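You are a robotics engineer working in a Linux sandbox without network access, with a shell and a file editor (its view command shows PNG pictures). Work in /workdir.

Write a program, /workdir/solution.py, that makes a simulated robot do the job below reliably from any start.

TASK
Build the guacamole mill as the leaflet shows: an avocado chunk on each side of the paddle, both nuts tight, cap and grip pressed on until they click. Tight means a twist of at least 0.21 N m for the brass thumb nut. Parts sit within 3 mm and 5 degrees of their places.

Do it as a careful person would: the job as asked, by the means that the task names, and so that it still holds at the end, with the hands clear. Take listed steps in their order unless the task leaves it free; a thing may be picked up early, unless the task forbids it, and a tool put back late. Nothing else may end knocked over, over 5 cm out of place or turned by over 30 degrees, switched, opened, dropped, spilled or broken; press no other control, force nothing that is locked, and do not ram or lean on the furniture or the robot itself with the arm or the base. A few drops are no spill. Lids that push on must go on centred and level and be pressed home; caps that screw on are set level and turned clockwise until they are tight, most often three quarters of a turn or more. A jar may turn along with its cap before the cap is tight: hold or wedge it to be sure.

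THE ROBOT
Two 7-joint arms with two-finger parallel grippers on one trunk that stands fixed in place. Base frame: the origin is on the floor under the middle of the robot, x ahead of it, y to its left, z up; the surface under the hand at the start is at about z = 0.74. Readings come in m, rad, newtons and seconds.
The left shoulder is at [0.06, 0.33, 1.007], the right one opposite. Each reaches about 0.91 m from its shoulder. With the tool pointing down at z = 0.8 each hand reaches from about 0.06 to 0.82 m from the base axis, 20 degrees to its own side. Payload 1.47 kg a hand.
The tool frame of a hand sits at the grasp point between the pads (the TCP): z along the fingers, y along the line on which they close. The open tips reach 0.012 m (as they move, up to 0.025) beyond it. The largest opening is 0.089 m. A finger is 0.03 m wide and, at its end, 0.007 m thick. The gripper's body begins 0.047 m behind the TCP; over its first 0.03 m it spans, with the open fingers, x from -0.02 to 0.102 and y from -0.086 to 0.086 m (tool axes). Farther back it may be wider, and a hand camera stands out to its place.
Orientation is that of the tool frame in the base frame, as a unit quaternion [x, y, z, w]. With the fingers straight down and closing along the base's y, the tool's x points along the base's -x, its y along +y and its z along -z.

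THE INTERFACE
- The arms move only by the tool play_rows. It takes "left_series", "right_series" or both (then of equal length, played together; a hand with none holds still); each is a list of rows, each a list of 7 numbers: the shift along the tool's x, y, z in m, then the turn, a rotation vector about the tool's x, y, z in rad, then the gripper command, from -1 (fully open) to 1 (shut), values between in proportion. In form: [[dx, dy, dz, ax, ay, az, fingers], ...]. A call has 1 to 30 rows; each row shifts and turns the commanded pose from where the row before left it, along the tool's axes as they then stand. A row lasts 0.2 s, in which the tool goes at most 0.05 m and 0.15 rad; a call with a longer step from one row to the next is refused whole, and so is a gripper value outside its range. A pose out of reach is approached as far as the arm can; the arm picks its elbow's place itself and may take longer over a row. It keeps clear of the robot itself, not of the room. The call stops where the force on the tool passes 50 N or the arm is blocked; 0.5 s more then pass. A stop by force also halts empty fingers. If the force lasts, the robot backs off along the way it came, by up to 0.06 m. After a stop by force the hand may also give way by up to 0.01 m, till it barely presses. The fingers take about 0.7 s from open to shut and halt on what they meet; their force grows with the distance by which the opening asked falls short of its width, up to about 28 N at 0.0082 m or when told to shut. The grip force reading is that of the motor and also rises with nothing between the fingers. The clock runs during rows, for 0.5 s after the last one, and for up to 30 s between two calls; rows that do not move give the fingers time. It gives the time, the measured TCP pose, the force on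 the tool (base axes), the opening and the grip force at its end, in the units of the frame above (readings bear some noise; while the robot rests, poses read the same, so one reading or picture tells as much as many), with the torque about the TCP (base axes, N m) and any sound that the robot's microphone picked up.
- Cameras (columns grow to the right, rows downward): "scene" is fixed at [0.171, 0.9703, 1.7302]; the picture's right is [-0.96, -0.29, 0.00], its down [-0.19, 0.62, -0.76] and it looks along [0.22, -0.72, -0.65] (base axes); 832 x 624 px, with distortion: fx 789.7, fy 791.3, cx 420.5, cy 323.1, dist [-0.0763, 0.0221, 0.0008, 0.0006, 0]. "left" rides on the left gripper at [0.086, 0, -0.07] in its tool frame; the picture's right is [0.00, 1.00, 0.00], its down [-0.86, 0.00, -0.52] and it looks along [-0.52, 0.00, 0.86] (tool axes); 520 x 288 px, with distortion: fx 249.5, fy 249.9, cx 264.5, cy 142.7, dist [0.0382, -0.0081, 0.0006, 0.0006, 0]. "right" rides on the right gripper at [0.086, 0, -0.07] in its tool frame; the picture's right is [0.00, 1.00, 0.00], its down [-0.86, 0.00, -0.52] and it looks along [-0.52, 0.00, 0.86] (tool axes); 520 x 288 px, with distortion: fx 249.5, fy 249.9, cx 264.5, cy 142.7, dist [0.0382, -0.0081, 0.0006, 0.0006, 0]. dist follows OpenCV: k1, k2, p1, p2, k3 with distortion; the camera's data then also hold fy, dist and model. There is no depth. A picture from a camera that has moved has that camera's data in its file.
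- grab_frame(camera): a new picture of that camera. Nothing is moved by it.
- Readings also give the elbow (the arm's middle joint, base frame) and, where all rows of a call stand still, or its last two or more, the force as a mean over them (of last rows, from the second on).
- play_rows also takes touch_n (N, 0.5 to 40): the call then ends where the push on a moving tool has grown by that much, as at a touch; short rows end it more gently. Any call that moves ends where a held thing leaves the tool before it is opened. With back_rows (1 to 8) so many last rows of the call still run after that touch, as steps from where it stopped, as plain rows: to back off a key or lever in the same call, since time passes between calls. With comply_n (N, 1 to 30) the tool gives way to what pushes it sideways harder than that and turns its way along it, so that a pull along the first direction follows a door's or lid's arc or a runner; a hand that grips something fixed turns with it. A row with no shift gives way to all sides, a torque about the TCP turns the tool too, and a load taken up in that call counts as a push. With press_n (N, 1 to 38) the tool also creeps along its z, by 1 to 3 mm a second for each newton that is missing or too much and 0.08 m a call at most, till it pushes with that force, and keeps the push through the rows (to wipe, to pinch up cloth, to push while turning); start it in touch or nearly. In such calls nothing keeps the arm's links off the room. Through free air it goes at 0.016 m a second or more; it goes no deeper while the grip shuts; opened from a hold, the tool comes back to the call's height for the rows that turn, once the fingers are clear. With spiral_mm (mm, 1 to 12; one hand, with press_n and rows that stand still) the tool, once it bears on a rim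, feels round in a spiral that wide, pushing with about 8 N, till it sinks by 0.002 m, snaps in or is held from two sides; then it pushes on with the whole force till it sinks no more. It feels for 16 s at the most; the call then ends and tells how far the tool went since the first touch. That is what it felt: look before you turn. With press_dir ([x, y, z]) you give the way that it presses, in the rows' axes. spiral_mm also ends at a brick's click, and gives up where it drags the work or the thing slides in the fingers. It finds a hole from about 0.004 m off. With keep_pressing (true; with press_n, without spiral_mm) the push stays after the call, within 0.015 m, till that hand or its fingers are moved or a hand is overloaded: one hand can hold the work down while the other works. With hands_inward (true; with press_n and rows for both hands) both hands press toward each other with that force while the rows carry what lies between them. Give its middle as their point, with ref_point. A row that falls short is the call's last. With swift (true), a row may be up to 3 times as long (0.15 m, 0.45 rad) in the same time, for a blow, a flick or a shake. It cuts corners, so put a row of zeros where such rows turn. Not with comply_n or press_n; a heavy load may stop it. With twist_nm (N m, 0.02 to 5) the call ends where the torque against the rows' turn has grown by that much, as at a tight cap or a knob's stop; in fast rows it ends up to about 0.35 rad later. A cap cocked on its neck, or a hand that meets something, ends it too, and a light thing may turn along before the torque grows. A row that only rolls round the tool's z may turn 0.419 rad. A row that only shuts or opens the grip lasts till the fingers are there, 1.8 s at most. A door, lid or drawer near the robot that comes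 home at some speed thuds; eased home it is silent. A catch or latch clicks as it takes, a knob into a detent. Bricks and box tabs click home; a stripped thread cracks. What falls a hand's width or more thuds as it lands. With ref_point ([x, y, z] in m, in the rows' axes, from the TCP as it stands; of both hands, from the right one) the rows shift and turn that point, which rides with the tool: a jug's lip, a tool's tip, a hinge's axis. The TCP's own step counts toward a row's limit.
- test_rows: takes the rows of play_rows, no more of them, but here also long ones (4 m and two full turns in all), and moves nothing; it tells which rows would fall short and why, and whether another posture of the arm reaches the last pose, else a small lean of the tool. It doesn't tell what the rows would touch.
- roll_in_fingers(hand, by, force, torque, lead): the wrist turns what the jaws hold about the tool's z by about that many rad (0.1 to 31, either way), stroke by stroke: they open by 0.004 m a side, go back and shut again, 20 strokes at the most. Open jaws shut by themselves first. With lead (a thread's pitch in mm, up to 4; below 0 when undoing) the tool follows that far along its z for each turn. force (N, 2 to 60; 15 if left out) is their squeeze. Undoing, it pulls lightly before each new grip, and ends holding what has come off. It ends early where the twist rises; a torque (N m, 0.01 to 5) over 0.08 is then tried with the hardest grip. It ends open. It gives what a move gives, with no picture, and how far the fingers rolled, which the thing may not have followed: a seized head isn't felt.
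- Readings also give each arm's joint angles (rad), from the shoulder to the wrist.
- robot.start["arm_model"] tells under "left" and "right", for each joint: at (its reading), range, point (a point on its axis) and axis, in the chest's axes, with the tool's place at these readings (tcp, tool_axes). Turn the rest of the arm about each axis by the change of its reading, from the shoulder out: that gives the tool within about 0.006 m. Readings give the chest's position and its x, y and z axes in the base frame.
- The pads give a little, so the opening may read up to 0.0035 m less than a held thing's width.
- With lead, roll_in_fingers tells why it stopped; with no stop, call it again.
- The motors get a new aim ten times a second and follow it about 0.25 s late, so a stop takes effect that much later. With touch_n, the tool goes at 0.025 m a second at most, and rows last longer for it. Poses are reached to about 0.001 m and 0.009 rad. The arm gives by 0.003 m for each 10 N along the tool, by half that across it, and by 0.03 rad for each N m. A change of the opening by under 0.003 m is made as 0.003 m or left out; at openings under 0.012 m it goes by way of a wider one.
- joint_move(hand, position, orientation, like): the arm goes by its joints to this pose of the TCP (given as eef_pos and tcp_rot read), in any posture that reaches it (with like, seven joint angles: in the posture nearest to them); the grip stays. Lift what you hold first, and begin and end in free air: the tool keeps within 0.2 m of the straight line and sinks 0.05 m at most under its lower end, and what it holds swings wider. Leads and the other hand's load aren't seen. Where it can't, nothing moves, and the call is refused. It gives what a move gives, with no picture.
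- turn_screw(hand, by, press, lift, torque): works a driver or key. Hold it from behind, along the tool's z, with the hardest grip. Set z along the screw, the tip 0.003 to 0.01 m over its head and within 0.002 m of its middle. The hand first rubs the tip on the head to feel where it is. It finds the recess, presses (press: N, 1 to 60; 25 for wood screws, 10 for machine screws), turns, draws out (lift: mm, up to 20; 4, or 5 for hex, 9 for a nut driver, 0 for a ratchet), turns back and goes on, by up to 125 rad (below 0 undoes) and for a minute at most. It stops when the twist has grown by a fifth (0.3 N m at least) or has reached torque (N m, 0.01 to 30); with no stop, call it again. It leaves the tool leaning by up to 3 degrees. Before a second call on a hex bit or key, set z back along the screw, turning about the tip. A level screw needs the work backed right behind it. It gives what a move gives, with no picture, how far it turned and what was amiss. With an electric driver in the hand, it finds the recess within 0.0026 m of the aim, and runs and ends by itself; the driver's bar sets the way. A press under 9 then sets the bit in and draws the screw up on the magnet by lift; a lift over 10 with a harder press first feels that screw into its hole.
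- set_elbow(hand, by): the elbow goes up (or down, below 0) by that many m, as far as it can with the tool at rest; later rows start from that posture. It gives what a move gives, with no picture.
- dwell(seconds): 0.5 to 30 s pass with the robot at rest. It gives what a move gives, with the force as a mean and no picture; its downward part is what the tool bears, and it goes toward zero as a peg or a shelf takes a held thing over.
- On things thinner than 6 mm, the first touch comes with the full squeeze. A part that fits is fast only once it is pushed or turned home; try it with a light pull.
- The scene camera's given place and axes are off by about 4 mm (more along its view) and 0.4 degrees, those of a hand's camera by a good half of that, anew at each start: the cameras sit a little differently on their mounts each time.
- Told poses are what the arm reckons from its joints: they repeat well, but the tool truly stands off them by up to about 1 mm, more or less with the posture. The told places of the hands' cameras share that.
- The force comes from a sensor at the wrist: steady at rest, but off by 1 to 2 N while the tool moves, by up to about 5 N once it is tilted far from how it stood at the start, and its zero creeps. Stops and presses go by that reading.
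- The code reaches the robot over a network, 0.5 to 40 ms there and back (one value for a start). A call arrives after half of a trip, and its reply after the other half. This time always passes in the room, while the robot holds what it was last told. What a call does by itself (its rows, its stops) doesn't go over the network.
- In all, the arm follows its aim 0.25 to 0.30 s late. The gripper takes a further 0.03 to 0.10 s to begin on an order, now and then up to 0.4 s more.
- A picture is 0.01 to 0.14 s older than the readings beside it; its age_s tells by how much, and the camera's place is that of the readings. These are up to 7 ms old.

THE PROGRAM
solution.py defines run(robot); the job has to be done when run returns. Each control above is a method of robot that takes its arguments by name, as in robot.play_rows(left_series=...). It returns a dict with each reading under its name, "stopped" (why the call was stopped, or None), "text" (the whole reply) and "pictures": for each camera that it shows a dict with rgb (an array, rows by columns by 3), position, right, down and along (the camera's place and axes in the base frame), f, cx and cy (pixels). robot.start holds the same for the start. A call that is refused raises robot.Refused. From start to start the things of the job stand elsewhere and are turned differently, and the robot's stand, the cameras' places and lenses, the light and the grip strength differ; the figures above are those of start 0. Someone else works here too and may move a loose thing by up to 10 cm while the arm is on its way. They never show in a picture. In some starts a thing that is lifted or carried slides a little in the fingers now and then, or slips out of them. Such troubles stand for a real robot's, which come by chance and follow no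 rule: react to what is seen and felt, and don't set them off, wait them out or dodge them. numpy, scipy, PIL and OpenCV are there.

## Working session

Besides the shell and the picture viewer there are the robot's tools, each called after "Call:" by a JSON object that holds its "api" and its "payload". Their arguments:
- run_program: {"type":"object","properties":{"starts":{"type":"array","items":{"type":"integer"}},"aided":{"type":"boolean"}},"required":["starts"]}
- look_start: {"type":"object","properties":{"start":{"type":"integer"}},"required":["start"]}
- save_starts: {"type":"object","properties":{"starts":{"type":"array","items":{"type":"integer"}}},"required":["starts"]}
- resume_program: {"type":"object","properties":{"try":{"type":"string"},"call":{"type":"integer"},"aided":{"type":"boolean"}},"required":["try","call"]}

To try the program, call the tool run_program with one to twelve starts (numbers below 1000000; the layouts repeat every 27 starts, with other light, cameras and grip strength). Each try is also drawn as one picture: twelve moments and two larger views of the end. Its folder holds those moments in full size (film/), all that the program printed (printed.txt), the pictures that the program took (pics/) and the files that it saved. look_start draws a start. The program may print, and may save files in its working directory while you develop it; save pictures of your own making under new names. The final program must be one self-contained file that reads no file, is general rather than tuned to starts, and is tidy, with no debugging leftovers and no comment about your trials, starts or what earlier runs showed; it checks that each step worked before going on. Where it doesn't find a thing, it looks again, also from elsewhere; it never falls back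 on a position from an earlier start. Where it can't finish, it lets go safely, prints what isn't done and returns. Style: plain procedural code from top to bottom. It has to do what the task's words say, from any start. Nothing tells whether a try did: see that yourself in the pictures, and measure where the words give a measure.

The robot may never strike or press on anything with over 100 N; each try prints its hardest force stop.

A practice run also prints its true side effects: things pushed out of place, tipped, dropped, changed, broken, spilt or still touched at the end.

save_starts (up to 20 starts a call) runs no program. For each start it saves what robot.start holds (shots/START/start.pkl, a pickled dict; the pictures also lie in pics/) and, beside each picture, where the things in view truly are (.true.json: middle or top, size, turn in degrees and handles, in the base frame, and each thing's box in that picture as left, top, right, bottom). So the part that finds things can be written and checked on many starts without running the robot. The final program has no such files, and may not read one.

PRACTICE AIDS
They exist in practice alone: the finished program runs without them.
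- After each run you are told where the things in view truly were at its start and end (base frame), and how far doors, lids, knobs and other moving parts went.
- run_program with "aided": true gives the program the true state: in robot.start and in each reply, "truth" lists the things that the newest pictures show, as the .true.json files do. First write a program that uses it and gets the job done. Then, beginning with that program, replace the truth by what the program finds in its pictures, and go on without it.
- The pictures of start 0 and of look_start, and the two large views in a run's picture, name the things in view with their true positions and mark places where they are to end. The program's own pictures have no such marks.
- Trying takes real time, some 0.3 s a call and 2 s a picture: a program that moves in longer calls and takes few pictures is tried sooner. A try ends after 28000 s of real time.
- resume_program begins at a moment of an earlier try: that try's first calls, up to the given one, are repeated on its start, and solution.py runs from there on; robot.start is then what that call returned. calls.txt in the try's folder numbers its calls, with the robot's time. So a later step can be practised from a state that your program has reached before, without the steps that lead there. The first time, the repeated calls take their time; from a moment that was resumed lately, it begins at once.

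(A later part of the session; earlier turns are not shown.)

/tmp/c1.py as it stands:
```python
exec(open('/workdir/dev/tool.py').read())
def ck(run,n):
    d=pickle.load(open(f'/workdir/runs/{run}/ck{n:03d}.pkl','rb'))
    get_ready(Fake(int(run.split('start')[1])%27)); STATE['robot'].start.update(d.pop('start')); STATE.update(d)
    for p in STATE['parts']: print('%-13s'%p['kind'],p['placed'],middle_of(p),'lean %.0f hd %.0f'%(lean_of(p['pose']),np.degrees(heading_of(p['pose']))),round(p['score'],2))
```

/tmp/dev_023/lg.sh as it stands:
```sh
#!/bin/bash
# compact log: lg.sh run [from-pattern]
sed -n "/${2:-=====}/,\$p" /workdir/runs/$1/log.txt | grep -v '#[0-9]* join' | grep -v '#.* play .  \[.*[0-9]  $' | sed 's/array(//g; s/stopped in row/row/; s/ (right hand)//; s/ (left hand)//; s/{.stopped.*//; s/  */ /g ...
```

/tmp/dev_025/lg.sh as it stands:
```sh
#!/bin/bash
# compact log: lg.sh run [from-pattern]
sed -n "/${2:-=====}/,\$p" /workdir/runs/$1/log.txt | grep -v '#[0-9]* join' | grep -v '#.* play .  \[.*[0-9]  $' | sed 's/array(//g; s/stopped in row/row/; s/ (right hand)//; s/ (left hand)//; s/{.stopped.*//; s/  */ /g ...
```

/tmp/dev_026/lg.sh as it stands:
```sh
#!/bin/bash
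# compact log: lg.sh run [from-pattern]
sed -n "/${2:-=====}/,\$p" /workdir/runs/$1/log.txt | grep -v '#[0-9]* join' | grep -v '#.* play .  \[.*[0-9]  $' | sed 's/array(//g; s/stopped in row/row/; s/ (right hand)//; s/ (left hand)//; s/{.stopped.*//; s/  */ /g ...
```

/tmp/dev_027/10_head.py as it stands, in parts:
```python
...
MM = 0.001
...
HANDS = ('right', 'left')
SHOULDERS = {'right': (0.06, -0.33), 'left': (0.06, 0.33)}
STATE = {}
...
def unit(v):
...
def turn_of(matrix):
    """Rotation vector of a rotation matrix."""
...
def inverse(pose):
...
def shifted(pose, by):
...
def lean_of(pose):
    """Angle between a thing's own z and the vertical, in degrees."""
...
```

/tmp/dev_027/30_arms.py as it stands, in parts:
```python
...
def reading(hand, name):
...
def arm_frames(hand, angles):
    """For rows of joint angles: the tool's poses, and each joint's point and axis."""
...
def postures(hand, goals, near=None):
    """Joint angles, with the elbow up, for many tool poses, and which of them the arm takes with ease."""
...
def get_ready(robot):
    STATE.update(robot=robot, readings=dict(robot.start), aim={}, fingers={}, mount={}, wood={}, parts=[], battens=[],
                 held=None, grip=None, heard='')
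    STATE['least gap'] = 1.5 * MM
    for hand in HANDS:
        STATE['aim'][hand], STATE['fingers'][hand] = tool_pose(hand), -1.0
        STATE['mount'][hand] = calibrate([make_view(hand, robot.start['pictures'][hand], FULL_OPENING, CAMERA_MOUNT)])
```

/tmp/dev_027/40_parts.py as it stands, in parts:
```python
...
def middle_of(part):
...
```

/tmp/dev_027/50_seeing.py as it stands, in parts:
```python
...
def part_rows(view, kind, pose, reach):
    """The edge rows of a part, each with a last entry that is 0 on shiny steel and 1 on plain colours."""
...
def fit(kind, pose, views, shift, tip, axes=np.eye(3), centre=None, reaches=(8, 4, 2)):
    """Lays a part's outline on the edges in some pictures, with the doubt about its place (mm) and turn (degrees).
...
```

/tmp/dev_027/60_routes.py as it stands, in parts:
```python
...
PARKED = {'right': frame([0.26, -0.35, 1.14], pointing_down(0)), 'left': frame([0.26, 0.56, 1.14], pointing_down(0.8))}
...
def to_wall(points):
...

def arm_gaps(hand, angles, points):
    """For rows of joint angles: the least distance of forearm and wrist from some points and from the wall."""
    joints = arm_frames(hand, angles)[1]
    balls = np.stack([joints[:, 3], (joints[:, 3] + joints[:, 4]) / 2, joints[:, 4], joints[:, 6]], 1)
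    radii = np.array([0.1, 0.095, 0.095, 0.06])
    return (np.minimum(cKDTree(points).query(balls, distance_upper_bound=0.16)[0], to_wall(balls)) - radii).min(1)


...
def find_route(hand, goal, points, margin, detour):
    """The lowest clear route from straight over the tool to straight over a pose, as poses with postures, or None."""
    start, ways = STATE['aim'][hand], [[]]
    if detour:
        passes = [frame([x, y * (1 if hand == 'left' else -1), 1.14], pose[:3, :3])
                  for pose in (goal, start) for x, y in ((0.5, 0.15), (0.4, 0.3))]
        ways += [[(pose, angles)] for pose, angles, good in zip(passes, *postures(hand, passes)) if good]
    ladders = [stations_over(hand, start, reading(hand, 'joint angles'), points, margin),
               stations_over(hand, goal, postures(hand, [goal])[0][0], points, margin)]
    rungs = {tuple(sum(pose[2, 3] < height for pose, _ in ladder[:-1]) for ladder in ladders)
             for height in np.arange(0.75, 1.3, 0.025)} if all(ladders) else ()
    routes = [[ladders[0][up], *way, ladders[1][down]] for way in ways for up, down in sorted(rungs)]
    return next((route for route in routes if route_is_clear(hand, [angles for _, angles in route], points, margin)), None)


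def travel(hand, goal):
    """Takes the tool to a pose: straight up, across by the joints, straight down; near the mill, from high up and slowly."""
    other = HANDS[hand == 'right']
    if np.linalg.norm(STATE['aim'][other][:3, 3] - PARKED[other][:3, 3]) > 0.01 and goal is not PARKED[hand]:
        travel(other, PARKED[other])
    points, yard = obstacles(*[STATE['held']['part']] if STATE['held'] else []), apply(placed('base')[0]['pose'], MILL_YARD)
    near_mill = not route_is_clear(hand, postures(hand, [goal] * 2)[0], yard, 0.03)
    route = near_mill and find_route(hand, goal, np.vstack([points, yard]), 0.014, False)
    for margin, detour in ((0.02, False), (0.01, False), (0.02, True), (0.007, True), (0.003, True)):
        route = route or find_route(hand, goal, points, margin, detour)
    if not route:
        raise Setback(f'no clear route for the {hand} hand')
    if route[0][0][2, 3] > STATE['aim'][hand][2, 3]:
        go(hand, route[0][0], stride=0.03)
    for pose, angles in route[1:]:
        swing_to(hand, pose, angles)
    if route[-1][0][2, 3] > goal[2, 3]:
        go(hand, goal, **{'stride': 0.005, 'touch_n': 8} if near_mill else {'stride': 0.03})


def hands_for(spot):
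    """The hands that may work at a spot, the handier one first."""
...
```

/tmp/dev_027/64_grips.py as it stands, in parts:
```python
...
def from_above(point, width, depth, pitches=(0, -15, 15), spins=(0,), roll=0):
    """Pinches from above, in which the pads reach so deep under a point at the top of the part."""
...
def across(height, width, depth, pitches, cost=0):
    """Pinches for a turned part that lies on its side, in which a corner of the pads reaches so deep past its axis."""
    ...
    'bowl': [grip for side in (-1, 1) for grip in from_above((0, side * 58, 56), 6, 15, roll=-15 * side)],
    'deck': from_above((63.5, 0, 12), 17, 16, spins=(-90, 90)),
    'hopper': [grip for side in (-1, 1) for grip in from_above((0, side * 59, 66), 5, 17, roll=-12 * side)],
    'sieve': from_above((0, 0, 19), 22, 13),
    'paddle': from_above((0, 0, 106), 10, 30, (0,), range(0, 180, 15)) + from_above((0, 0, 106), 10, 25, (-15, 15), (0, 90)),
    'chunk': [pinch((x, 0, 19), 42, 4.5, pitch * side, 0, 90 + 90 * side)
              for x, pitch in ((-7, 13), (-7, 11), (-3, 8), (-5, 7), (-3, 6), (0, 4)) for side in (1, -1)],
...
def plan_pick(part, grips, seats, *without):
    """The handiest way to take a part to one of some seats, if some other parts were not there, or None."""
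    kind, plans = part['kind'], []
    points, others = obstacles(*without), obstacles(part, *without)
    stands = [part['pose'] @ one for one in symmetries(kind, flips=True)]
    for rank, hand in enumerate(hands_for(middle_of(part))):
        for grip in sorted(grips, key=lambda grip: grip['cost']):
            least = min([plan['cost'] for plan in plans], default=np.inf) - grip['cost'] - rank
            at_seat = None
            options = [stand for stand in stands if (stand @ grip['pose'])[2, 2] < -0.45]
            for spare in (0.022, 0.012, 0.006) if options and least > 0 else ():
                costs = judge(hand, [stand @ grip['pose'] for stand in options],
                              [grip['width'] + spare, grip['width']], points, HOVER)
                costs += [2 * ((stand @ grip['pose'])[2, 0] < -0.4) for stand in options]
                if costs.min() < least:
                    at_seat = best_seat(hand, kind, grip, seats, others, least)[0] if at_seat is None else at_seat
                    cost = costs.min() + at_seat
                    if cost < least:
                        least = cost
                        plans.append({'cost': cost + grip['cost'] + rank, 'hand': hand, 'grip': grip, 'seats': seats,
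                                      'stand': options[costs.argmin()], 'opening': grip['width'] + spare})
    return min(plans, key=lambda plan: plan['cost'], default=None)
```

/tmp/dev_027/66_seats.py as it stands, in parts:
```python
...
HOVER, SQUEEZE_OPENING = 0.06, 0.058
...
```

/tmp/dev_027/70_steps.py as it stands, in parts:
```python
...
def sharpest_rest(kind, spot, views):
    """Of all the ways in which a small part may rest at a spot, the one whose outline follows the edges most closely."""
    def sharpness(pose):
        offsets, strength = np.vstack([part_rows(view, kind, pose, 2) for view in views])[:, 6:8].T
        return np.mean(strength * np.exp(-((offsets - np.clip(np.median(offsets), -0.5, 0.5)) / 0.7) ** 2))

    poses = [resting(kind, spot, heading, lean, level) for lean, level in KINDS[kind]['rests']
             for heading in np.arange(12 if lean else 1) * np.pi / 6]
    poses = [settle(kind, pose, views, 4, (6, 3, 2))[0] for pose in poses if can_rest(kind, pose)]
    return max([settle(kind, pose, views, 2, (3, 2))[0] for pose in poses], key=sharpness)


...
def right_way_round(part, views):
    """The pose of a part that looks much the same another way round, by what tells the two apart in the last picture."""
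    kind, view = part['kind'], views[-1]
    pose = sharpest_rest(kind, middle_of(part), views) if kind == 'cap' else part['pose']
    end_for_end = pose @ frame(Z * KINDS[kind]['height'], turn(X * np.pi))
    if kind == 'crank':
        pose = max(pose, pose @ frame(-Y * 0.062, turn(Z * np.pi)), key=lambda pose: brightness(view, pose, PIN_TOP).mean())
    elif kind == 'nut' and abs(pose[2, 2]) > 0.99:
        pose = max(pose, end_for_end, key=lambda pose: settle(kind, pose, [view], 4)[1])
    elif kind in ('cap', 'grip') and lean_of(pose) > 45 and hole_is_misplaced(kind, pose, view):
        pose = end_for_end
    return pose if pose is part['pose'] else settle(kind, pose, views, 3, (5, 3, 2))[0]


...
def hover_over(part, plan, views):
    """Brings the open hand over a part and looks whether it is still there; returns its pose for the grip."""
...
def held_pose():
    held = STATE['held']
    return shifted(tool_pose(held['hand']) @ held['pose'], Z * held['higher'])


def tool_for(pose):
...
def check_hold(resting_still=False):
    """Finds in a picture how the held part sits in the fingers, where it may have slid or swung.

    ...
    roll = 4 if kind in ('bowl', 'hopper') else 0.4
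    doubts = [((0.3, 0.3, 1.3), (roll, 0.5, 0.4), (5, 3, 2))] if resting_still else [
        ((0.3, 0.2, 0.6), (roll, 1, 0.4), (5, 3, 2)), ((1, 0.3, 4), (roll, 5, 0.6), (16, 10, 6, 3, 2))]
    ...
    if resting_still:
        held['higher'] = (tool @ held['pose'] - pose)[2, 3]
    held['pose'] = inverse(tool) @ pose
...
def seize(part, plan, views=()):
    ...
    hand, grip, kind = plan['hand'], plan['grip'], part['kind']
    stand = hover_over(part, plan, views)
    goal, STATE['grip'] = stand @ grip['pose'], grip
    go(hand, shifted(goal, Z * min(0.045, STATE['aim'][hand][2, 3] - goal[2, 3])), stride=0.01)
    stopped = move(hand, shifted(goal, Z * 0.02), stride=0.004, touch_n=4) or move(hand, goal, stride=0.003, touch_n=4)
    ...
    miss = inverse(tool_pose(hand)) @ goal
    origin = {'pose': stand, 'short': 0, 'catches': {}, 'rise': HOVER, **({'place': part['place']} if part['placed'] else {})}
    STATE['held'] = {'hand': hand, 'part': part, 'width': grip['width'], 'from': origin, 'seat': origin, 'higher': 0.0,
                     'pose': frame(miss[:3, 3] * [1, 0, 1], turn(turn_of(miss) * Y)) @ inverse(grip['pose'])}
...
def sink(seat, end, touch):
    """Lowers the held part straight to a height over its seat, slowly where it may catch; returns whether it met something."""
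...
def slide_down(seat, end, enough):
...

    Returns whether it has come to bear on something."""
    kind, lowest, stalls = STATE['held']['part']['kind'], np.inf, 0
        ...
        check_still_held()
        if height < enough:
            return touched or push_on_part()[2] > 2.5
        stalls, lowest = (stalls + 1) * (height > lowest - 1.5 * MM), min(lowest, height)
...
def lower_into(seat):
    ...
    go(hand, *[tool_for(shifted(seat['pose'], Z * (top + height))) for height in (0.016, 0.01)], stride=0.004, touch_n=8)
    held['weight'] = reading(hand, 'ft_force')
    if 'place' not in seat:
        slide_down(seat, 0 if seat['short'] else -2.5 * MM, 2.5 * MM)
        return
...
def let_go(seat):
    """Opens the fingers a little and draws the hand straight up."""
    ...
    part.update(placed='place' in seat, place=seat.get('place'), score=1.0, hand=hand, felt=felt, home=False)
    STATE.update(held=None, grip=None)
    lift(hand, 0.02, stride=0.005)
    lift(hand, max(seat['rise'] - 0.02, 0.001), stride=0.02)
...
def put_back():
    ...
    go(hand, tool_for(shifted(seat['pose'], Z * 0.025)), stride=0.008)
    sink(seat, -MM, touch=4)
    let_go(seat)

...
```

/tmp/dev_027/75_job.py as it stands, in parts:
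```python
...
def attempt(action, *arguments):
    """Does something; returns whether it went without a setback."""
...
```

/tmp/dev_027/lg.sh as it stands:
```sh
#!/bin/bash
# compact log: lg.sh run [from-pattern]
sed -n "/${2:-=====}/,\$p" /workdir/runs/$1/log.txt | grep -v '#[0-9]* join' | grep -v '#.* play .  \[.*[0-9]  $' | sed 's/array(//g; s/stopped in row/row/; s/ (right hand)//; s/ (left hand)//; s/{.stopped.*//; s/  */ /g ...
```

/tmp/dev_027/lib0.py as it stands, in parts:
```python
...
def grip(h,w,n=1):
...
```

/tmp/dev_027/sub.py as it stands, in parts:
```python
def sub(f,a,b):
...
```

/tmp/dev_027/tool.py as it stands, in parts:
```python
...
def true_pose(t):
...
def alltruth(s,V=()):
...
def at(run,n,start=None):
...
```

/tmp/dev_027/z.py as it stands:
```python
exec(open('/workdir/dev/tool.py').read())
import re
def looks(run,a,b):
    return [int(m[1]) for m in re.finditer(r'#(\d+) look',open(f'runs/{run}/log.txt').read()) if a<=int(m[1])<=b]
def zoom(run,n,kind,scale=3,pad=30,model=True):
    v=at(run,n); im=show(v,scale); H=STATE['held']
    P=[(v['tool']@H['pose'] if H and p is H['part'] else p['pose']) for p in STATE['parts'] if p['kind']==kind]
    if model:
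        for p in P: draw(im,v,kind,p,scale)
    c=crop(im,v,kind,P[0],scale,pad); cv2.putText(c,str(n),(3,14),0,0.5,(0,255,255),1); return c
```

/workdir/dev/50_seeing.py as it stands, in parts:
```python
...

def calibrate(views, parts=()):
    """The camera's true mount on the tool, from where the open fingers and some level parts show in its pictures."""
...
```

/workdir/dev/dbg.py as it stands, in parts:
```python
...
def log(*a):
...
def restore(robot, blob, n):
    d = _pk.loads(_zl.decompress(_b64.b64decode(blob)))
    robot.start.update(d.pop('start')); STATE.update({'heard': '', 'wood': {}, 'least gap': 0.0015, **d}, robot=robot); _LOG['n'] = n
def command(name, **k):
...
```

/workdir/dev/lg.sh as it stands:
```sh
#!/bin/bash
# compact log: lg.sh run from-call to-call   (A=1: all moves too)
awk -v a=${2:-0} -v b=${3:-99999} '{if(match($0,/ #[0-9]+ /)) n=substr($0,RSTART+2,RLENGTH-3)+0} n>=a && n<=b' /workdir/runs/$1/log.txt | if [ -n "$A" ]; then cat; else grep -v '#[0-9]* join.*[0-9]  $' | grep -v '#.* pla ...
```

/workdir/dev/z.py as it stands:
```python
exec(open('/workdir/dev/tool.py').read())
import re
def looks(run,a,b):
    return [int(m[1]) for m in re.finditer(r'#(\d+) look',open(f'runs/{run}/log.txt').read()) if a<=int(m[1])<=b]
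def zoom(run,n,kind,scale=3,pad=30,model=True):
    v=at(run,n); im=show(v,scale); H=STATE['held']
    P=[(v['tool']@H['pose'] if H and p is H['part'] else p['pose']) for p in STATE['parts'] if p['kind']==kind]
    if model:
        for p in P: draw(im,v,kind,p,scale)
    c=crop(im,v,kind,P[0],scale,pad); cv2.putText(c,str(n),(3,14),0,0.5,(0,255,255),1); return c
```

```bash
cd /workdir; cat > /tmp/o1.py <<'E'
exec(open('/tmp/c1.py').read())
import io,contextlib
with contextlib.redirect_stdout(io.StringIO()): ck('027_start167',634)
for h in HANDS:
    q=reading(h,'joint angles'); P,J,_=arm_frames(h,q[None]); print(h,q,P[0,:3,3],P[0,:3,2],P[0,:3,0]); print(J[0])
for h in HANDS:
    q=postures(h,[PARKED[h]])[0]; P,J,_=arm_frames(h,q); print(h,q); print(J[0])
print([np.round(true_pose(t)[1][:2,3],2) for s in range(27) for t in alltruth(s) if t['name']=='mill base'])
E
python3 /tmp/o1.py
```

```text
right [-0.094 -0.878 -0.003  2.222 -0.002  1.796 -0.096] [ 0.2598 -0.3501  1.1403] [ 0.0018  0.0001 -1.    ] [ 1.     -0.0005  0.0018]
[[ 0.0601 -0.33    1.0069]
 [ 0.0601 -0.33    1.0069]
 [-0.1644 -0.3088  1.1941]
 [-0.131  -0.3122  1.2344]
 [ 0.1838 -0.3428  1.387 ]
 [ 0.1838 -0.3428  1.387 ]
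 [ 0.2596 -0.3501  1.2901]]
left [ 0.733  0.702  0.836  1.131 -0.82   1.881  2.3  ] [ 0.3449 -0.1571  1.0085] [ 0.2611  0.3927 -0.8818] [0.581  0.6656 0.4685]
[[ 0.0601  0.33    1.0069]
 [ 0.0601  0.33    1.0069]
 [ 0.2007  0.2034  1.2306]
 [ 0.1947  0.1565  1.2079]
 [ 0.2661 -0.1844  1.2529]
 [ 0.2661 -0.1844  1.2529]
 [ 0.3058 -0.216   1.1406]]
right [[-0.0996 -0.8764  0.      2.222   0.0001  1.7961 -0.0997]]
[[ 0.0601 -0.33    1.0069]
 [ 0.0601 -0.33    1.0069]
 [-0.164  -0.3076  1.1944]
 [-0.1305 -0.311   1.2347]
 [ 0.1844 -0.3424  1.3868]
 [ 0.1844 -0.3424  1.3868]
 [ 0.26   -0.35    1.2898]]
left [[-0.8552 -0.5461  0.      2.0438  0.0001  1.6438 -0.055 ]]
[[ 0.0601  0.33    1.0069]
 [ 0.0601  0.33    1.0069]
 [-0.0397  0.2152  1.2573]
 [-0.0103  0.249   1.2845]
 [ 0.2101  0.5025  1.3868]
 [ 0.2101  0.5025  1.3868]
 [ 0.26    0.56    1.2898]]
[array([ 0.61, -0.15]), array([ 0.56, -0.04]), array([0.52, 0.  ]), array([ 0.56, -0.05]), array([0.46, 0.  ]), array([ 0.46, -0.05]), array([ 0.46, -0.15]), array([ 0.62, -0.05]), array([ 0.56, -0.05]), array([ 0.56, -0.06]), array([ 0.61, -0.1 ]), array([ 0.51, -0.06]), array([ 0.56, -0.1 ]), array([0.52, 0.  ]), array([ 0.52, -0.1 ]), array([0.46, 0.05]), array([ 0.56, -0.05]), array([ 0.62, -0.05]), array([ 0.66, -0.1 ]), array([ 0.56, -0.1 ]), array([ 0.52, -0.1 ]), array([0.52, 0.  ]), array([ 0.56, -0.15]), array([ 0.56, -0.14]), array([ 0.51, -0.06]), array([ 0.62, -0.05]), array([ 0.62, -0.05])]
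```

```bash
cd /workdir; for f in runs/*/log.txt; do grep -n -B7 "left the tool" $f | grep -v "SETBACK" | grep "#\|=====" | sed "s|^|$(dirname $f | cut -c6-) |" | cut -c1-190; done | grep -v "^.*look" | head -70; for f in runs/02[3-7]*/log.txt; do echo -n "$(dirname $f | cut -c6-):$(grep -c 'in hand' $f)/$(tail -1 $f | cut -c1-6) "; done
```

```text
023_start68 635- 650.8 #413 play r  [0.3948 0.0125 0.784 ] F [0.3, -0.4, -0.5] T [0.06, 0.03, -0.05] w 0.03 27.6  
023_start68 638- 652.2 #415 play r  [0.3947 0.0123 0.7963] F [0.3, -0.5, -1.0] T [0.1, 0.05, -0.07] w 0.03 28.0  
023_start68 639- 653.5 #416 play r  [0.3945 0.0123 0.8438] F [0.0, -0.6, -1.0] T [0.11, 0.01, -0.04] w 0.03 28.3  
023_start68 640- 680.7 #417 play r  [0.3945 0.0116 0.8635] F [-0.1, -0.8, -1.2] T [0.12, 0.0, -0.04] w 0.03 27.6  
023_start68 641- 683.2 #418 join r  [ 0.4004 -0.2985  1.1397] F [0.0, -0.3, -1.1] T [0.07, 0.01, -0.05] w 0.03 27.7  
023_start68 642: 685.1 #419 join r  [ 0.416  -0.2945  1.1359] F [-0.4, -0.1, 0.1] T [0.04, -0.01, -0.04] w 0.0 21.1 stopped (right hand): the held thing left the tool {'heard': 'thud', 'stop
025_start84 403- 491.4 #275 play r {'touch_n': 6} [0.5578 0.0599 1.017 ] F [-0.5, -0.1, -0.2] T [0.01, -0.04, 0.06] w 0.0185 25.4  
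025_start84 407- 493.3 #277 play r  [0.5581 0.0601 1.0421] F [-0.5, -0.2, -0.2] T [0.02, -0.04, 0.07] w 0.0185 25.1  
025_start84 408- 493.3 #278 joint_move REFUSED the robot refused a call: it found no way there; nothing moved
025_start84 409: 496.9 #279 play r  [ 0.6651 -0.1811  1.0056] F [-0.6, 0.3, -0.3] T [-0.05, -0.07, 0.06] w 0.0 20.7 stopped in row 16 (right hand): the held thing left the tool {'heard': 'th
026_start99 1018-1315.7 #705 play l {'touch_n': 8} [0.5458 0.0781 0.8504] F [-0.1, 0.1, -0.1] T [0.01, -0.03, 0.01] w 0.0458 0.1  
026_start99 1019-1316.6 #706 play l  [0.5458 0.0781 0.8504] F [0.0, 0.1, -0.2] T [0.01, -0.01, 0.01] w 0.064 0.1  
026_start99 1022-1317.6 #708 play l  [0.546  0.0791 0.8344] F [-0.1, 0.0, -0.3] T [0.02, -0.03, 0.01] w 0.064 0.1  
026_start99 1023-1319.6 #709 play l {'touch_n': 4} [0.5458 0.0783 0.8099] F [-0.7, 0.1, 0.1] T [0.01, -0.13, 0.01] w 0.064 0.1  
026_start99 1024-1321.5 #710 play l {'touch_n': 4} [0.5454 0.0783 0.7888] F [-0.1, 0.1, -0.1] T [0.01, -0.03, 0.01] w 0.064 0.0  
026_start99 1025:1323.2 #711 play l  [0.5453 0.0784 0.7889] F [-0.1, -0.1, -0.4] T [0.05, -0.03, 0.01] w 0.0403 0.4 stopped in row 1 (left hand): the held thing left the tool {'stopped in ro
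027_start108 206- 245.4 #128 play r  [ 0.4939 -0.098   0.8341] F [0.1, 0.2, 0.3] T [-0.02, 0.02, 0.01] w 0.0521 0.1  
027_start108 207- 247.4 #129 play r {'touch_n': 4} [ 0.4933 -0.0978  0.809 ] F [0.2, 0.3, 0.3] T [-0.03, 0.04, 0.01] w 0.0521 0.1  
027_start108 208- 249.4 #130 play r {'touch_n': 4} [ 0.4933 -0.0978  0.7892] F [0.3, 0.4, 0.4] T [-0.05, 0.05, 0.01] w 0.0521 0.1  
027_start108 209- 250.5 #131 play r  [ 0.4933 -0.0978  0.7891] F [0.3, 0.6, 0.2] T [-0.07, 0.04, 0.02] w 0.03 27.5  
027_start108 212- 251.9 #133 play r  [ 0.4932 -0.098   0.8008] F [0.2, 0.4, -0.5] T [-0.02, 0.03, 0.0] w 0.03 27.8  
027_start108 213: 253.2 #134 play r  [ 0.4929 -0.0978  0.8484] F [0.3, 0.3, 0.1] T [-0.04, 0.05, 0.0] w 0.0 22.7 stopped in row 4 (right hand): the held thing left the tool {'stopped in row 
027_start108 422- 478.2 #274 play r {'touch_n': 4} [ 0.5292 -0.4973  0.8512] F [0.5, 0.2, 0.4] T [-0.01, 0.07, 0.01] w 0.0328 0.1  
027_start108 423- 479.4 #275 play r  [ 0.5291 -0.4973  0.8512] F [0.3, 0.2, 0.5] T [0.02, 0.06, 0.02] w 0.0101 27.7  
027_start108 426- 480.9 #277 play r  [ 0.5289 -0.4977  0.8637] F [0.4, -0.3, -0.7] T [0.07, 0.07, 0.0] w 0.0101 27.7  
027_start108 427- 482.3 #278 play r  [ 0.5293 -0.4976  0.9112] F [0.4, -0.6, -0.6] T [0.09, 0.05, 0.0] w 0.0101 27.8  
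027_start108 428- 484.4 #279 play r  [ 0.5286 -0.4979  1.0609] F [0.5, -0.2, -0.8] T [0.04, 0.07, 0.0] w 0.0101 27.8  
027_start108 429: 485.8 #280 join r  [ 0.6154 -0.2566  1.0797] F [-0.4, 8.1, 0.1] T [-0.69, -0.04, 0.03] w 0.0 22.8 stopped (right hand): the held thing left the tool {'heard': 'thud', 'stop
023_start57:56/ 785.4 023_start65:69/1629.1 023_start68:61/1325.3 023_start72:0/ 289.3 024_start107:6/ 156.2 024_start81:3/ 115.7 024_start82:3/ 115.4 024_start86:3/ 107.0 024_start88:3/  98.3 024_start92:3/ 105.2 024_start95:6/ 156.1 024_start97:3/ 102.7 025_start113:78/1858.3 025_start84:33/ 574.4 025_start93:72/1376.8 025_start99:0/ 248.5 026_start113:67/1839.8 026_start140:98/2093.9 026_start84:53/1653.0 026_start99:112/2084.4 027_start108:23/ 988.7 027_start126:48/ 977.2 027_start134:26/1036.9 027_start167:63/1700.2 
```

```bash
cd /workdir; cat > /tmp/tb.py <<'E'
import re,sys,collections
for run in sys.argv[1:]:
    T=collections.Counter();N=collections.Counter();K=collections.Counter();t0=0;kind='stock';prevlook=False;real=[]
    for l in open(f'runs/{run}/log.txt'):
        m=re.match(r'\s*([\d.]+) (.*)',l)
        if not m: continue
        t=float(m[1]);r=m[2]
        if r.startswith('====='): kind=r[6:].split(' checkpoint')[0]; real.append((t,int(r.split()[-1])))
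        c=re.match(r'#\d+ (\w+) ?[lr]? ?(\{[^}]*\})?',r)
        if c:
            if c[1]=='look': prevlook=True; N['look']+=1; continue
            k=c[1]+(c[2] or '')[:16]+(' after look' if prevlook else ''); prevlook=False
            T[k]+=t-t0;N[k]+=1;K[kind]+=t-t0;t0=t
    print(run,'real',real[-1][1]-real[0][1],'sim',real[-1][0]-real[0][0],'looks',N['look']);print({k:(round(v),N[k]) for k,v in T.most_common()});print({k:round(v) for k,v in K.items()})
E
python3 /tmp/tb.py 027_start167 025_start93; A=1 W=150 dev/lg.sh 027_start167 172 215
```

```text
027_start167 real 3080 sim 1661.5 looks 160
{'play': (307, 240), "play{'touch_n': 8}": (268, 74), 'join': (239, 89), 'join after look': (213, 53), "play{'touch_n': 4}": (157, 68), 'play after look': (139, 73), "roll{'by': 30.787608": (123, 2), "roll{'by': 30.787608 after look": (61, 1), "roll{'by': 17.595079 after look": (59, 1), "play{'touch_n': 8} after look": (47, 21), "roll{'by': 16.005990 after look": (45, 1), "roll{'by': 9.4247779 after look": (32, 1), "play{'touch_n': 2.5}": (5, 3), "play{'touch_n': 9}": (5, 2), "play{'press_n': 13}": (1, 1), 'joint_move': (0, 1), 'joint_move after look': (0, 4)}
{'stock': 34, 'long spacer': 126, 'bowl': 53, 'deck': 113, 'hopper': 43, 'sieve': 56, 'paddle': 53, 'chunk': 114, 'short spacer': 86, 'bridge': 48, 'nut': 448, 'crank': 58, 'cap': 119, 'grip': 350}
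025_start93 real 3002 sim 1342.0 looks 153
{'play': (353, 277), 'join after look': (197, 53), "play{'touch_n': 4}": (194, 85), 'join': (179, 68), 'play after look': (144, 86), "roll{'by': 30.787608": (127, 2), "roll{'by': 16.336189 after look": (61, 1), "roll{'by': 17.212729 after look": (60, 1), "roll{'by': 9.4247779 after look": (49, 2), "play{'touch_n': 2.5}": (6, 3), "play{'touch_n': 12}": (5, 1), "play{'press_n': 20}": (1, 1), "play{'press_n': 13}": (1, 1)}
{'stock': 30, 'long spacer': 104, 'bowl': 41, 'deck': 126, 'hopper': 212, 'sieve': 46, 'paddle': 47, 'chunk': 80, 'short spacer': 88, 'bridge': 66, 'nut': 376, 'crank': 43, 'cap': 42, 'grip': 74}
 316.3 #172 play l {'touch_n': 4} [ 0.4015 -0.0511 0.8673] F [0.2, 0.3, -0.9] T [0.05, 0.15, 0.02] w 0.0189 23.2 row 5: TOUCH 
 316.3 height 0.0005 [ 0.0003 -0.0013] True
 317.2 #173 play l [ 0.4016 -0.0511 0.8674] F [0.2, -0.1, 0.4] T [0.01, 0.05, -0.01] w 0.0248 0.0 
 318.8 #174 play l [ 0.4017 -0.0511 0.8867] F [-0.1, -0.4, 0.3] T [0.06, 0.0, -0.01] w 0.0248 0.0 
 320.3 #175 play l [ 0.4013 -0.05 0.9864] F [0.0, -0.1, 0.3] T [0.01, 0.0, 0.0] w 0.0248 0.0 
 320.3 ===== deck checkpoint 175
 321.4 #176 play l [ 0.4013 -0.0497 1.0117] F [0.1, 0.3, 0.3] T [-0.03, 0.02, -0.01] w 0.0248 0.0 
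 324.4 #177 join l [ 0.4268 -0.0522 1.0097] F [-1.1, 0.2, 0.2] T [-0.02, -0.12, -0.02] w 0.0248 0.0 
 325.9 #178 play l {'touch_n': 8} [ 0.4277 -0.0514 0.9844] F [-1.2, 0.2, 0.5] T [-0.01, -0.11, -0.02] w 0.0248 0.0 
 325.9 #179 look left
 325.9 measure deck 0.84 [ 0.4639 -0.0515 0.8485] [-0.0006 0.0002 -0.0001] 179.9
 325.9 off deck 0.0013 0.0
 325.9 ===== hopper checkpoint 179
 330.0 #180 join l [0.2515 0.3629 0.9574] F [-1.0, 1.3, 0.0] T [-0.16, -0.11, -0.06] w 0.0248 0.1 
 330.0 #181 look left
 330.0 close look hopper [(0.53, [0.2835, 0.3444, 0.8178]), 0)]
 330.0 way round hopper [0.2835 0.3444 0.8178] 0 [-0. 0.0004 1. ] 0
 330.0 plan left 0.82 0.027 tool lean 12
 334.6 #182 join l [0.267 0.282 0.885] F [-0.3, -1.1, 0.9] T [0.14, -0.03, -0.01] w 0.0248 0.0 
 335.8 #183 play l [0.267 0.282 0.8849] F [-0.3, -1.1, 1.0] T [0.13, -0.03, 0.0] w 0.0279 0.1 
 335.8 #184 look left
 335.8 hover hopper 0.59 [-0.0004 -0. -0.0001] 0
 336.8 #185 play l [0.2667 0.2819 0.8695] F [-0.3, -1.1, 0.8] T [0.15, -0.02, -0.01] w 0.0279 0.1 
 338.7 #186 play l {'touch_n': 4} [0.2666 0.2826 0.8443] F [-0.3, -0.9, 1.2] T [0.1, -0.04, -0.01] w 0.0279 0.1 
 340.6 #187 play l {'touch_n': 4} [0.267 0.2823 0.8243] F [-0.1, -1.1, 0.8] T [0.14, 0.0, -0.01] w 0.0279 0.3 
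 341.8 #188 play l [0.2671 0.2822 0.8243] F [0.2, -1.7, 1.2] T [0.17, 0.01, 0.02] w 0.0043 21.8 
 341.8 #189 look left
 341.8 in hand 0.71 [ 0.0002 0.0007 -0.0012] [ 0.0571 -0.124 0.012 ]
 343.1 #190 play l [0.2669 0.2821 0.8369] F [-0.4, -1.3, -0.8] T [0.09, -0.02, -0.01] w 0.0043 21.3 
 344.5 #191 play l [0.2662 0.2828 0.8848] F [0.1, -1.2, -1.0] T [0.07, 0.05, -0.01] w 0.0043 21.4 
 346.2 #192 play l [0.2662 0.283 0.9589] F [-0.3, -1.1, -0.5] T [0.05, 0.0, -0.01] w 0.0043 21.0 
 348.4 #193 join l [ 0.4087 -0.0844 1.0492] F [-0.5, -0.7, -1.0] T [0.05, 0.02, 0.01] w 0.0043 21.1 
 352.0 #194 play l {'touch_n': 8} [ 0.4099 -0.0835 0.9743] F [-0.6, -0.6, -0.8] T [0.03, 0.03, 0.01] w 0.0043 21.6 
 352.0 #195 look left
 352.0 in hand 0.33 [-0.0002 0.0009 -0.0008] [0.7794 0.2224 0.0457]
 352.0 in hand 0.33 [-0.0001 0.0008 -0.0009] [0.7038 0.242 0.0455]
 354.4 #196 play l {'touch_n': 8} [ 0.4095 -0.0834 0.9436] F [-0.7, -0.1, -0.8] T [-0.04, 0.02, -0.02] w 0.0043 21.2 
 355.3 #197 play l [ 0.4084 -0.0838 0.9403] F [-0.5, -0.6, -0.8] T [0.03, 0.04, 0.01] w 0.0043 20.9 
 355.3 line [-0.0003 -0.0001 0.0251] [-0.0817 -0.0091 -0.0127]
 356.2 #198 play l [ 0.4086 -0.0838 0.9381] F [-0.5, -0.8, -0.9] T [0.07, 0.05, 0.01] w 0.0043 21.0 
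 356.2 line [-0.0002 -0. 0.0228] [-0.0246 0.0895 -0.0015]
 356.9 #199 play l [ 0.4087 -0.0838 0.9356] F [-0.5, -0.3, -0.9] T [-0.01, 0.03, -0.01] w 0.0043 21.3 
 356.9 line [-0.0001 -0. 0.0203] [-0.0246 0.0895 -0.0015]
 360.5 #200 play l {'touch_n': 4} [ 0.409 -0.0844 0.9148] F [-0.8, -0.6, -0.9] T [0.05, -0.01, 0.0] w 0.0043 21.5 row 15: TOUCH 
 360.5 height -0.0005 [ 0.0002 -0.0006] True
 361.4 #201 play l [ 0.409 -0.0845 0.915 ] F [-0.7, -0.6, 0.3] T [0.09, -0.08, -0.01] w 0.0127 0.1 
 362.9 #202 play l [ 0.4085 -0.0839 0.9348] F [-0.9, -0.2, 0.2] T [0.04, -0.12, -0.02] w 0.0127 0.1 
 364.0 #203 play l [ 0.4085 -0.0841 0.9729] F [-0.5, -0.6, 0.3] T [0.08, -0.07, 0.0] w 0.0127 0.1 
 364.0 ===== hopper checkpoint 203
 365.0 #204 play l [ 0.4088 -0.0838 0.997 ] F [-0.2, -0.7, 0.4] T [0.1, -0.03, 0.01] w 0.0127 0.1 
 367.2 #205 join l [ 0.4263 -0.0516 1.0093] F [-0.9, -0.2, 0.1] T [0.04, -0.1, 0.01] w 0.0127 0.1 
 368.7 #206 play l {'touch_n': 8} [ 0.4265 -0.0517 0.9837] F [-1.3, 0.3, 0.2] T [-0.03, -0.15, -0.04] w 0.0127 0.0 
 368.7 #207 look left
 368.7 measure deck 0.87 [ 0.4642 -0.0514 0.8486] [0.0003 0.0001 0. ] 179.9
 368.7 measure hopper 0.7 [ 0.4635 -0.0521 0.8425] [-0.0009 -0.0001 -0.0001] -60.1
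 368.7 off hopper 0.001 0.0
 368.7 ===== sieve checkpoint 207
 370.2 #208 play l [ 0.4258 -0.0509 1.009 ] F [-1.4, 0.0, -0.1] T [-0.01, -0.17, -0.01] w 0.0127 0.0 
 374.2 #209 join l [0.3139 0.1925 1.0044] F [0.8, 1.9, -1.1] T [-0.33, 0.11, -0.07] w 0.0127 0.1 
 375.8 #210 play l [0.3145 0.1926 0.8789] F [0.7, 1.6, -0.7] T [-0.23, 0.11, -0.06] w 0.0127 0.0 
 375.8 #211 look left
 375.8 close look sieve [(0.74, [0.3138, 0.1554, 0.7535]), 0)]
 375.8 way round sieve [0.3138 0.1554 0.7535] 0 [ 0.0004 -0.0002 1. ] 5
 375.8 plan left 2.65 0.044 tool lean 0
 385.3 #212 join l [0.3142 0.1553 0.9178] F [-0.1, -0.3, 0.3] T [0.04, -0.01, -0.01] w 0.0127 0.0 
 388.8 #213 play l {'touch_n': 8} [0.3139 0.155 0.8429] F [0.1, -0.3, 0.8] T [0.06, 0.03, 0.0] w 0.0127 0.1 
 389.9 #214 play l [0.3136 0.1553 0.8428] F [-0.1, -0.4, 0.7] T [0.06, 0.0, 0.0] w 0.044 0.1 
 389.9 #215 look left
 389.9 hover sieve 0.83 [ 0.0001 -0.0001 -0.0002] 0
```

```bash
cd /workdir; W=200 dev/lg.sh 025_start84 270 330 | head -50; cat > /tmp/o2.py <<'E'
exec(open('/workdir/dev/z.py').read())
for run,a,b,name in (('025_start84',280,400,'long spacer'),('027_start108',281,292,'mashing paddle'),('027_start134',305,320,'mashing paddle'),('027_start108',134,150,'bearing bridge')):
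    seen=set()
    for n in looks(run,a,b):
        v=at(run,n)
        for t in v['rec']['truth'] or []:
            if t['name']==name:
                key=(tuple(np.round(t['centre'],3)),t['tilt'],t['yaw'])
                if key not in seen: print(run,n,t); seen.add(key)
E
python3 /tmp/o2.py
```

```text
 481.5 #270 play r {'touch_n': 4} [0.558 0.0599 0.9485] F [-0.1, 0.0, 2.4] T [0.21, -0.03, 0.05] w 0.0185 24.5 row 3: TOUCH 
 481.5 height 0.1009 [0.0024 0.0047]
 482.3 #271 play r {'touch_n': 4} [0.5583 0.0599 0.9492] F [-0.6, -1.1, 2.7] T [0.23, -0.02, 0.08] w 0.0185 25.2 row 2: TOUCH 
 482.3 height 0.1017 [0.0029 0.0042]
 487.1 #272 play r {'touch_n': 12} [0.5588 0.0607 0.9483] F [-1.4, -1.4, 9.1] T [0.72, 0.03, 0.18] w 0.0185 24.9 
 487.1 SETBACK the long spacer does not go into its place
 491.4 #275 play r {'touch_n': 6} [0.5578 0.0599 1.017 ] F [-0.5, -0.1, -0.2] T [0.01, -0.04, 0.06] w 0.0185 25.4 
 491.4 in hand 0.9 [ 0. -0. -0.] [-0.0368 -0.0021 -0.0074]
 491.4 in hand 0.9 [ 0.0002 -0. 0.0003] [-0.0466 0.0846 -0.0093]
 493.3 #278 joint_move REFUSED the robot refused a call: it found no way there; nothing moved
 496.9 #279 play r [ 0.6651 -0.1811 1.0056] F [-0.6, 0.3, -0.3] T [-0.05, -0.07, 0.06] w 0.0 20.7 row 16: the held thing left the tool {'heard': 'thud', 'stopped in row 16 (right hand)': 'the held thi
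 496.9 SETBACK the right hand was row 16: the held thing left the tool; the commanded pose is now the measured one
 496.9 ===== long spacer checkpoint 281
 496.9 ===== long spacer checkpoint 281
 532.0 close look long spacer [(0.81, [ 0.6273, -0.2131, 0.7613]), 90)]
 532.0 plan right 3.53 0.041999999999999996 tool lean 30
 539.4 measure base 0.01 [ 0.565 -0.0484 0.7518] [-0.0004 0.0014 0. ] 0.8
 546.8 hover long spacer 0.65 [-0.0001 0.0005 -0.0005] 89
 549.7 #310 play r {'touch_n': 4} [ 0.6103 -0.2254 0.8018] F [-0.3, 0.2, 0.5] T [-0.07, -0.02, -0.02] w 0.0424 0.1 
 551.6 #311 play r {'touch_n': 4} [ 0.6108 -0.2253 0.7815] F [-0.1, 0.1, 0.3] T [-0.05, 0.01, 0.0] w 0.0424 0.0 
 552.8 in hand 0.78 [-0.0003 -0.0001 -0.0001] [-0.016 0.1139 -0.0306]
 559.4 #317 join r [ 0.5571 -0.0559 0.9135] F [-1.3, -3.5, 0.1] T [0.2, -0.14, 0.12] w 0.0185 24.9 stopped: the force on the tool passed its limit at 50 N (the readings are from after the stop) {'stop
 559.4 SETBACK the right hand was stopped: the force on the tool passed its limit at 50 N (the readings are from after the stop); the commanded pose is now the measured one
 559.4 in hand 0.51 [-0.0001 0.0003 -0.0003] [ 0.1492 0.2221 -0.1607]
 559.4 in hand 0.66 [-0.0066 -0.0008 0.0112] [-0.1583 12.9574 0.5492]
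 561.1 #321 play r [ 0.5577 -0.0545 1.0126] F [-0.2, 0.1, -0.4] T [-0.02, -0.04, 0.01] w 0.0185 24.7 {'stops so far': '1, the hardest at 50 N'}
 562.6 #322 join r [ 0.6143 -0.2238 1.0168] F [-0.3, 0.3, 0.0] T [-0.05, -0.04, 0.0] w 0.0185 24.6 {'stops so far': '1, the hardest at 50 N'}
 564.4 #323 play r [ 0.6143 -0.2235 0.842 ] F [-0.3, 0.2, 0.2] T [-0.06, -0.02, -0.02] w 0.0185 24.7 {'stops so far': '1, the hardest at 50 N'}
 565.9 #324 play r [ 0.6147 -0.2234 0.8066] F [-0.3, 0.0, 0.4] T [-0.02, -0.03, 0.0] w 0.0185 24.9 {'stops so far': '1, the hardest at 50 N'}
 567.4 #325 play r {'touch_n': 4} [ 0.6148 -0.2233 0.7932] F [-0.4, 0.0, 0.1] T [-0.02, -0.05, 0.0] w 0.0185 25.2 row 5: TOUCH {'stops so far': '1, the hardest at 50 N', 'stopped in row 5 (right hand)
 568.4 #326 play r [ 0.6148 -0.2234 0.7931] F [-0.3, 0.0, 0.2] T [-0.01, -0.05, 0.0] w 0.0281 0.0 {'stops so far': '1, the hardest at 50 N'}
 569.9 #327 play r [ 0.6151 -0.2237 0.8132] F [-0.2, 0.1, 0.3] T [-0.03, -0.01, 0.0] w 0.0281 0.1 {'stops so far': '1, the hardest at 50 N'}
 571.0 #328 play r [ 0.6146 -0.2239 0.8531] F [-0.3, 0.1, 0.5] T [-0.04, -0.03, 0.0] w 0.0281 0.1 {'stops so far': '1, the hardest at 50 N'}
 573.4 #329 join r [ 0.2595 -0.3503 1.1403] F [-0.4, 0.3, 0.3] T [-0.05, -0.06, 0.02] w 0.0281 0.0 {'stops so far': '1, the hardest at 50 N'}
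 574.4 #330 join l [0.2597 0.5598 1.1401] F [0.2, -0.5, -0.2] T [0.08, 0.03, 0.01] w 0.0889 0.0 {'stops so far': '1, the hardest at 50 N'}
025_start84 280 {'name': 'long spacer', 'centre': [0.547, -0.045, 0.811], 'size': [0.02, 0.02, 0.075], 'yaw': 134.0, 'tilt': 0, 'foot_top_z': [0.774, 0.849]}
025_start84 280 {'name': 'long spacer', 'centre': [0.627, -0.213, 0.761], 'size': [0.02, 0.02, 0.075], 'yaw': -51.0, 'tilt': 90, 'foot_top_z': [0.748, 0.774]}
025_start84 313 {'name': 'long spacer', 'centre': [0.627, -0.212, 0.761], 'size': [0.02, 0.02, 0.075], 'yaw': -52.0, 'tilt': 90, 'foot_top_z': [0.748, 0.774]}
025_start84 318 {'name': 'long spacer', 'centre': [0.541, -0.04, 0.818], 'size': [0.02, 0.02, 0.075], 'yaw': 133.0, 'tilt': 2, 'foot_top_z': [0.78, 0.856]}
025_start84 318 {'name': 'long spacer', 'centre': [0.557, -0.051, 0.885], 'size': [0.02, 0.02, 0.075], 'yaw': -4.0, 'tilt': 53, 'foot_top_z': [0.852, 0.918]}
027_start108 281 {'name': 'mashing paddle', 'centre': [0.697, -0.323, 0.759], 'size': [0.094, 0.022, 0.128], 'yaw': -96.0, 'tilt': 96, 'foot_top_z': [0.738, 0.78]}
027_start108 285 {'name': 'mashing paddle', 'centre': [0.697, -0.322, 0.759], 'size': [0.094, 0.022, 0.128], 'yaw': -96.0, 'tilt': 96, 'foot_top_z': [0.733, 0.786]}
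027_start134 310 {'name': 'mashing paddle', 'centre': [0.591, -0.385, 0.771], 'size': [0.094, 0.022, 0.128], 'yaw': -80.0, 'tilt': 91, 'foot_top_z': [0.747, 0.795]}
027_start108 135 {'name': 'bearing bridge', 'centre': [0.493, -0.148, 0.768], 'size': [0.22, 0.03, 0.014], 'yaw': -89.0, 'tilt': 0, 'foot_top_z': [0.761, 0.775]}
```

```bash
cd /workdir; cat > /tmp/ed1.py <<'E'
exec(open('/workdir/dev/sub.py').read())
# sharpness, shared
sub('50_seeing.py','''def calibrate(views, parts=()):''','''def sharpness(kind, pose, views):
    """How closely a part's outline follows the edges in some pictures, from 0 to 1."""
    rows = np.vstack([part_rows(view, kind, pose, 2) for view in views])
    if len(rows) < 4:
        return 0.0
    offsets, strength, plain = rows[:, 6:].T
    near = np.exp(-((offsets - np.clip(np.median(offsets), -0.5, 0.5)) / 0.7) ** 2)
    return np.average(strength * near, weights=0.3 + 0.7 * plain)


def calibrate(views, parts=()):''')
sub('70_steps.py','''    def sharpness(pose):
        offsets, strength = np.vstack([part_rows(view, kind, pose, 2) for view in views])[:, 6:8].T
        return np.mean(strength * np.exp(-((offsets - np.clip(np.median(offsets), -0.5, 0.5)) / 0.7) ** 2))

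''','')
sub('70_steps.py','''for pose in poses], key=sharpness)''','''for pose in poses], key=lambda pose: sharpness(kind, pose, views))''')
s=open('/workdir/dev/70_steps.py').read()
a=s.index("    doubts = [((0.3, 0.3, 1.3)"); b=s.index("    if kind == 'crank':\n        pose = fit('keyhole'")
s=s[:a]+'''    before = tool @ held['pose']
    if resting_still:
        fits = [fit(kind, before, [view], (0.3, 0.3, 1.3), (roll, 0.5, 0.4), axes, pads, (5, 3, 2))]
    else:
        fits = [fit(kind, shifted(before, -Z * slid * MM), [view], (0.3, 0.2, 1.5 if slid else 0.6), (roll, 1, 0.4), axes, pads, (5, 3, 2))
                for slid in (0, 3, 6, 9)]
        fits.append(fit(kind, before, [view], (1, 0.3, 4), (roll, 5, 0.6), axes, pads, (16, 10, 6, 3, 2)))
    scores = [sharpness(kind, pose, [view]) - 0.08 * (index > 0) for index, (pose, _) in enumerate(fits)]
    pose, share = fits[np.argmax(scores)]
    log('in hand', round(share, 2), (pose - before)[:3, 3] @ axes, np.degrees(turn_of(pose @ inverse(before)) @ axes).round(1), np.round(scores, 2))
'''+s[b:]
s=s.replace("held['higher'] = (tool @ held['pose'] - pose)[2, 3]","held['higher'] = (before - pose)[2, 3]")
open('/workdir/dev/70_steps.py','w').write(s)
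# a part that slid in the fingers is home earlier than reckoned
sub('70_steps.py','''        if height < enough:
            return touched''','''        if height < enough or stalls and height < min(enough + 6 * MM, last_catch - 5 * MM):
            return touched''')
sub('70_steps.py','''    Returns whether it has come to bear on something."""''','''    A part that stays stuck just short of that has slid in the fingers. Returns whether it has come to bear on something."""''')
# put_back with the socket's catch
sub('70_steps.py','''    origin = {'pose': stand, 'short': 0, 'catches': {}, 'rise': HOVER, **({'place': part['place']} if part['placed'] else {})}
''','''    in_socket = kind == 'paddle' and lean_of(stand) < 10
    origin = {'pose': stand, 'short': 0, 'catches': {16 * MM: 0.8 * MM} if in_socket else {}, 'rise': HOVER,
              **({'place': part['place']} if part['placed'] else {})}
''')
sub('70_steps.py','''    sink(seat, -MM, touch=4)
    let_go(seat)''','''    held['weight'] = reading(hand, 'ft_force')
    attempt(slide_down, seat, -MM, 3.5 * MM)
    let_go(seat)''')
# the other arm
sub('60_routes.py','''def arm_gaps(hand, angles, points):
    """For rows of joint angles: the least distance of forearm and wrist from some points and from the wall."""
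    joints = arm_frames(hand, angles)[1]
    balls = np.stack([joints[:, 3], (joints[:, 3] + joints[:, 4]) / 2, joints[:, 4], joints[:, 6]], 1)
    radii = np.array([0.1, 0.095, 0.095, 0.06])
    return (np.minimum(cKDTree(points).query(balls, distance_upper_bound=0.16)[0], to_wall(balls)) - radii).min(1)
''','''def other_hand(hand):
    return HANDS[hand == 'right']


def arm_balls(hand, angles):
    """For rows of joint angles: the middles of the balls that stand for elbow, forearm and wrist."""
    joints = arm_frames(hand, angles)[1]
    return np.stack([joints[:, 3], (joints[:, 3] + joints[:, 4]) / 2, joints[:, 4], joints[:, 6]], 1)


@functools.cache
def parked_arm(hand):
    return cKDTree([*arm_balls(hand, postures(hand, [PARKED[hand]])[0])[0], PARKED[hand][:3, 3] + Z * 0.06])


def arm_gaps(hand, angles, points):
    """For rows of joint angles: the least distance of forearm and wrist from some points, the wall and the other arm."""
    balls, radii = arm_balls(hand, angles), np.array([0.1, 0.095, 0.095, 0.06])
    gaps = [cKDTree(points).query(balls, distance_upper_bound=0.16)[0], to_wall(balls),
            parked_arm(other_hand(hand)).query(balls)[0] - 0.115]
    return (np.min(gaps, 0) - radii).min(1)
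''')
sub('60_routes.py',"    other = HANDS[hand == 'right']\n","    other = other_hand(hand)\n")
sub('60_routes.py','''                  for pose in (goal, start) for x, y in ((0.5, 0.15), (0.4, 0.3))]
''','''                  for pose in (goal, start) for x, y in ((0.5, 0.15), (0.4, 0.3))]
        passes = [shifted(pose, unit([*(SHOULDERS[hand] - pose[:2, 3]), 0]) * inward + Z * up)
                  for pose in (goal, start) for inward, up in ((0.06, 0.06), (0.12, 0.1))] + passes
''')
# failures count against grip and hand from the plan on
sub('70_steps.py','''    stand = hover_over(part, plan, views)
    goal, STATE['grip'] = stand @ grip['pose'], grip
''','''    STATE['plan'] = plan
    stand = hover_over(part, plan, views)
    goal = stand @ grip['pose']
''')
sub('70_steps.py',"    STATE.update(held=None, grip=None)\n","    STATE.update(held=None, plan=None)\n")
sub('75_job.py','''    held = STATE['held']
    if STATE['grip']:
        STATE['grip']['cost'] += 1
''','''    held, plan = STATE['held'], STATE['plan']
    if plan:
        plan['grip']['cost'] += 1
        STATE['failed'][plan['kind'], plan['hand']] += 1
''')
sub('75_job.py',"    STATE.update(held=None, grip=None)\n","    STATE.update(held=None, plan=None)\n")
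sub('30_arms.py',"held=None, grip=None, heard='')","held=None, plan=None, heard='', failed=collections.Counter())")
sub('64_grips.py','''    for rank, hand in enumerate(hands_for(middle_of(part))):
        for grip in''','''    for rank, hand in enumerate(hands_for(middle_of(part))):
        rank += STATE['failed'][kind, hand] ** 2 / 2
        for grip in''')
sub('64_grips.py',"'hand': hand, 'grip': grip, 'seats': seats,","'kind': kind, 'hand': hand, 'grip': grip, 'seats': seats,")
sub('dbg.py',"{'heard': '', 'wood': {}, 'least gap': 0.0015, **d}","{'heard': '', 'wood': {}, 'least gap': 0.0015, 'plan': None, 'failed': collections.Counter(), **d}")
# the lying paddle and the deck off its battens
sub('64_grips.py',"""    'deck': from_above((63.5, 0, 12), 17, 16, spins=(-90, 90)),""","""    'deck': from_above((63.5, 0, 12), 17, 16, spins=(-90, 90))
    + [{**grip, 'cost': 4} for grip in from_above((63.5, 0, 12), 17, 10, (0,), (-90, 90))],""")
sub('64_grips.py',"""from_above((0, 0, 106), 10, 25, (-15, 15), (0, 90)),""","""from_above((0, 0, 106), 10, 25, (-15, 15), (0, 90))
    + [grip for height in (76, 92) for grip in across(height, 10, 8.4 - height / 20, (45, 55, 37), cost=6)],""")
E
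python3 /tmp/ed1.py; dev/build.sh dev/dbg.py; grep -n "STATE\['grip'\]" dev/*.py
```

```text
2107 solution.py
```

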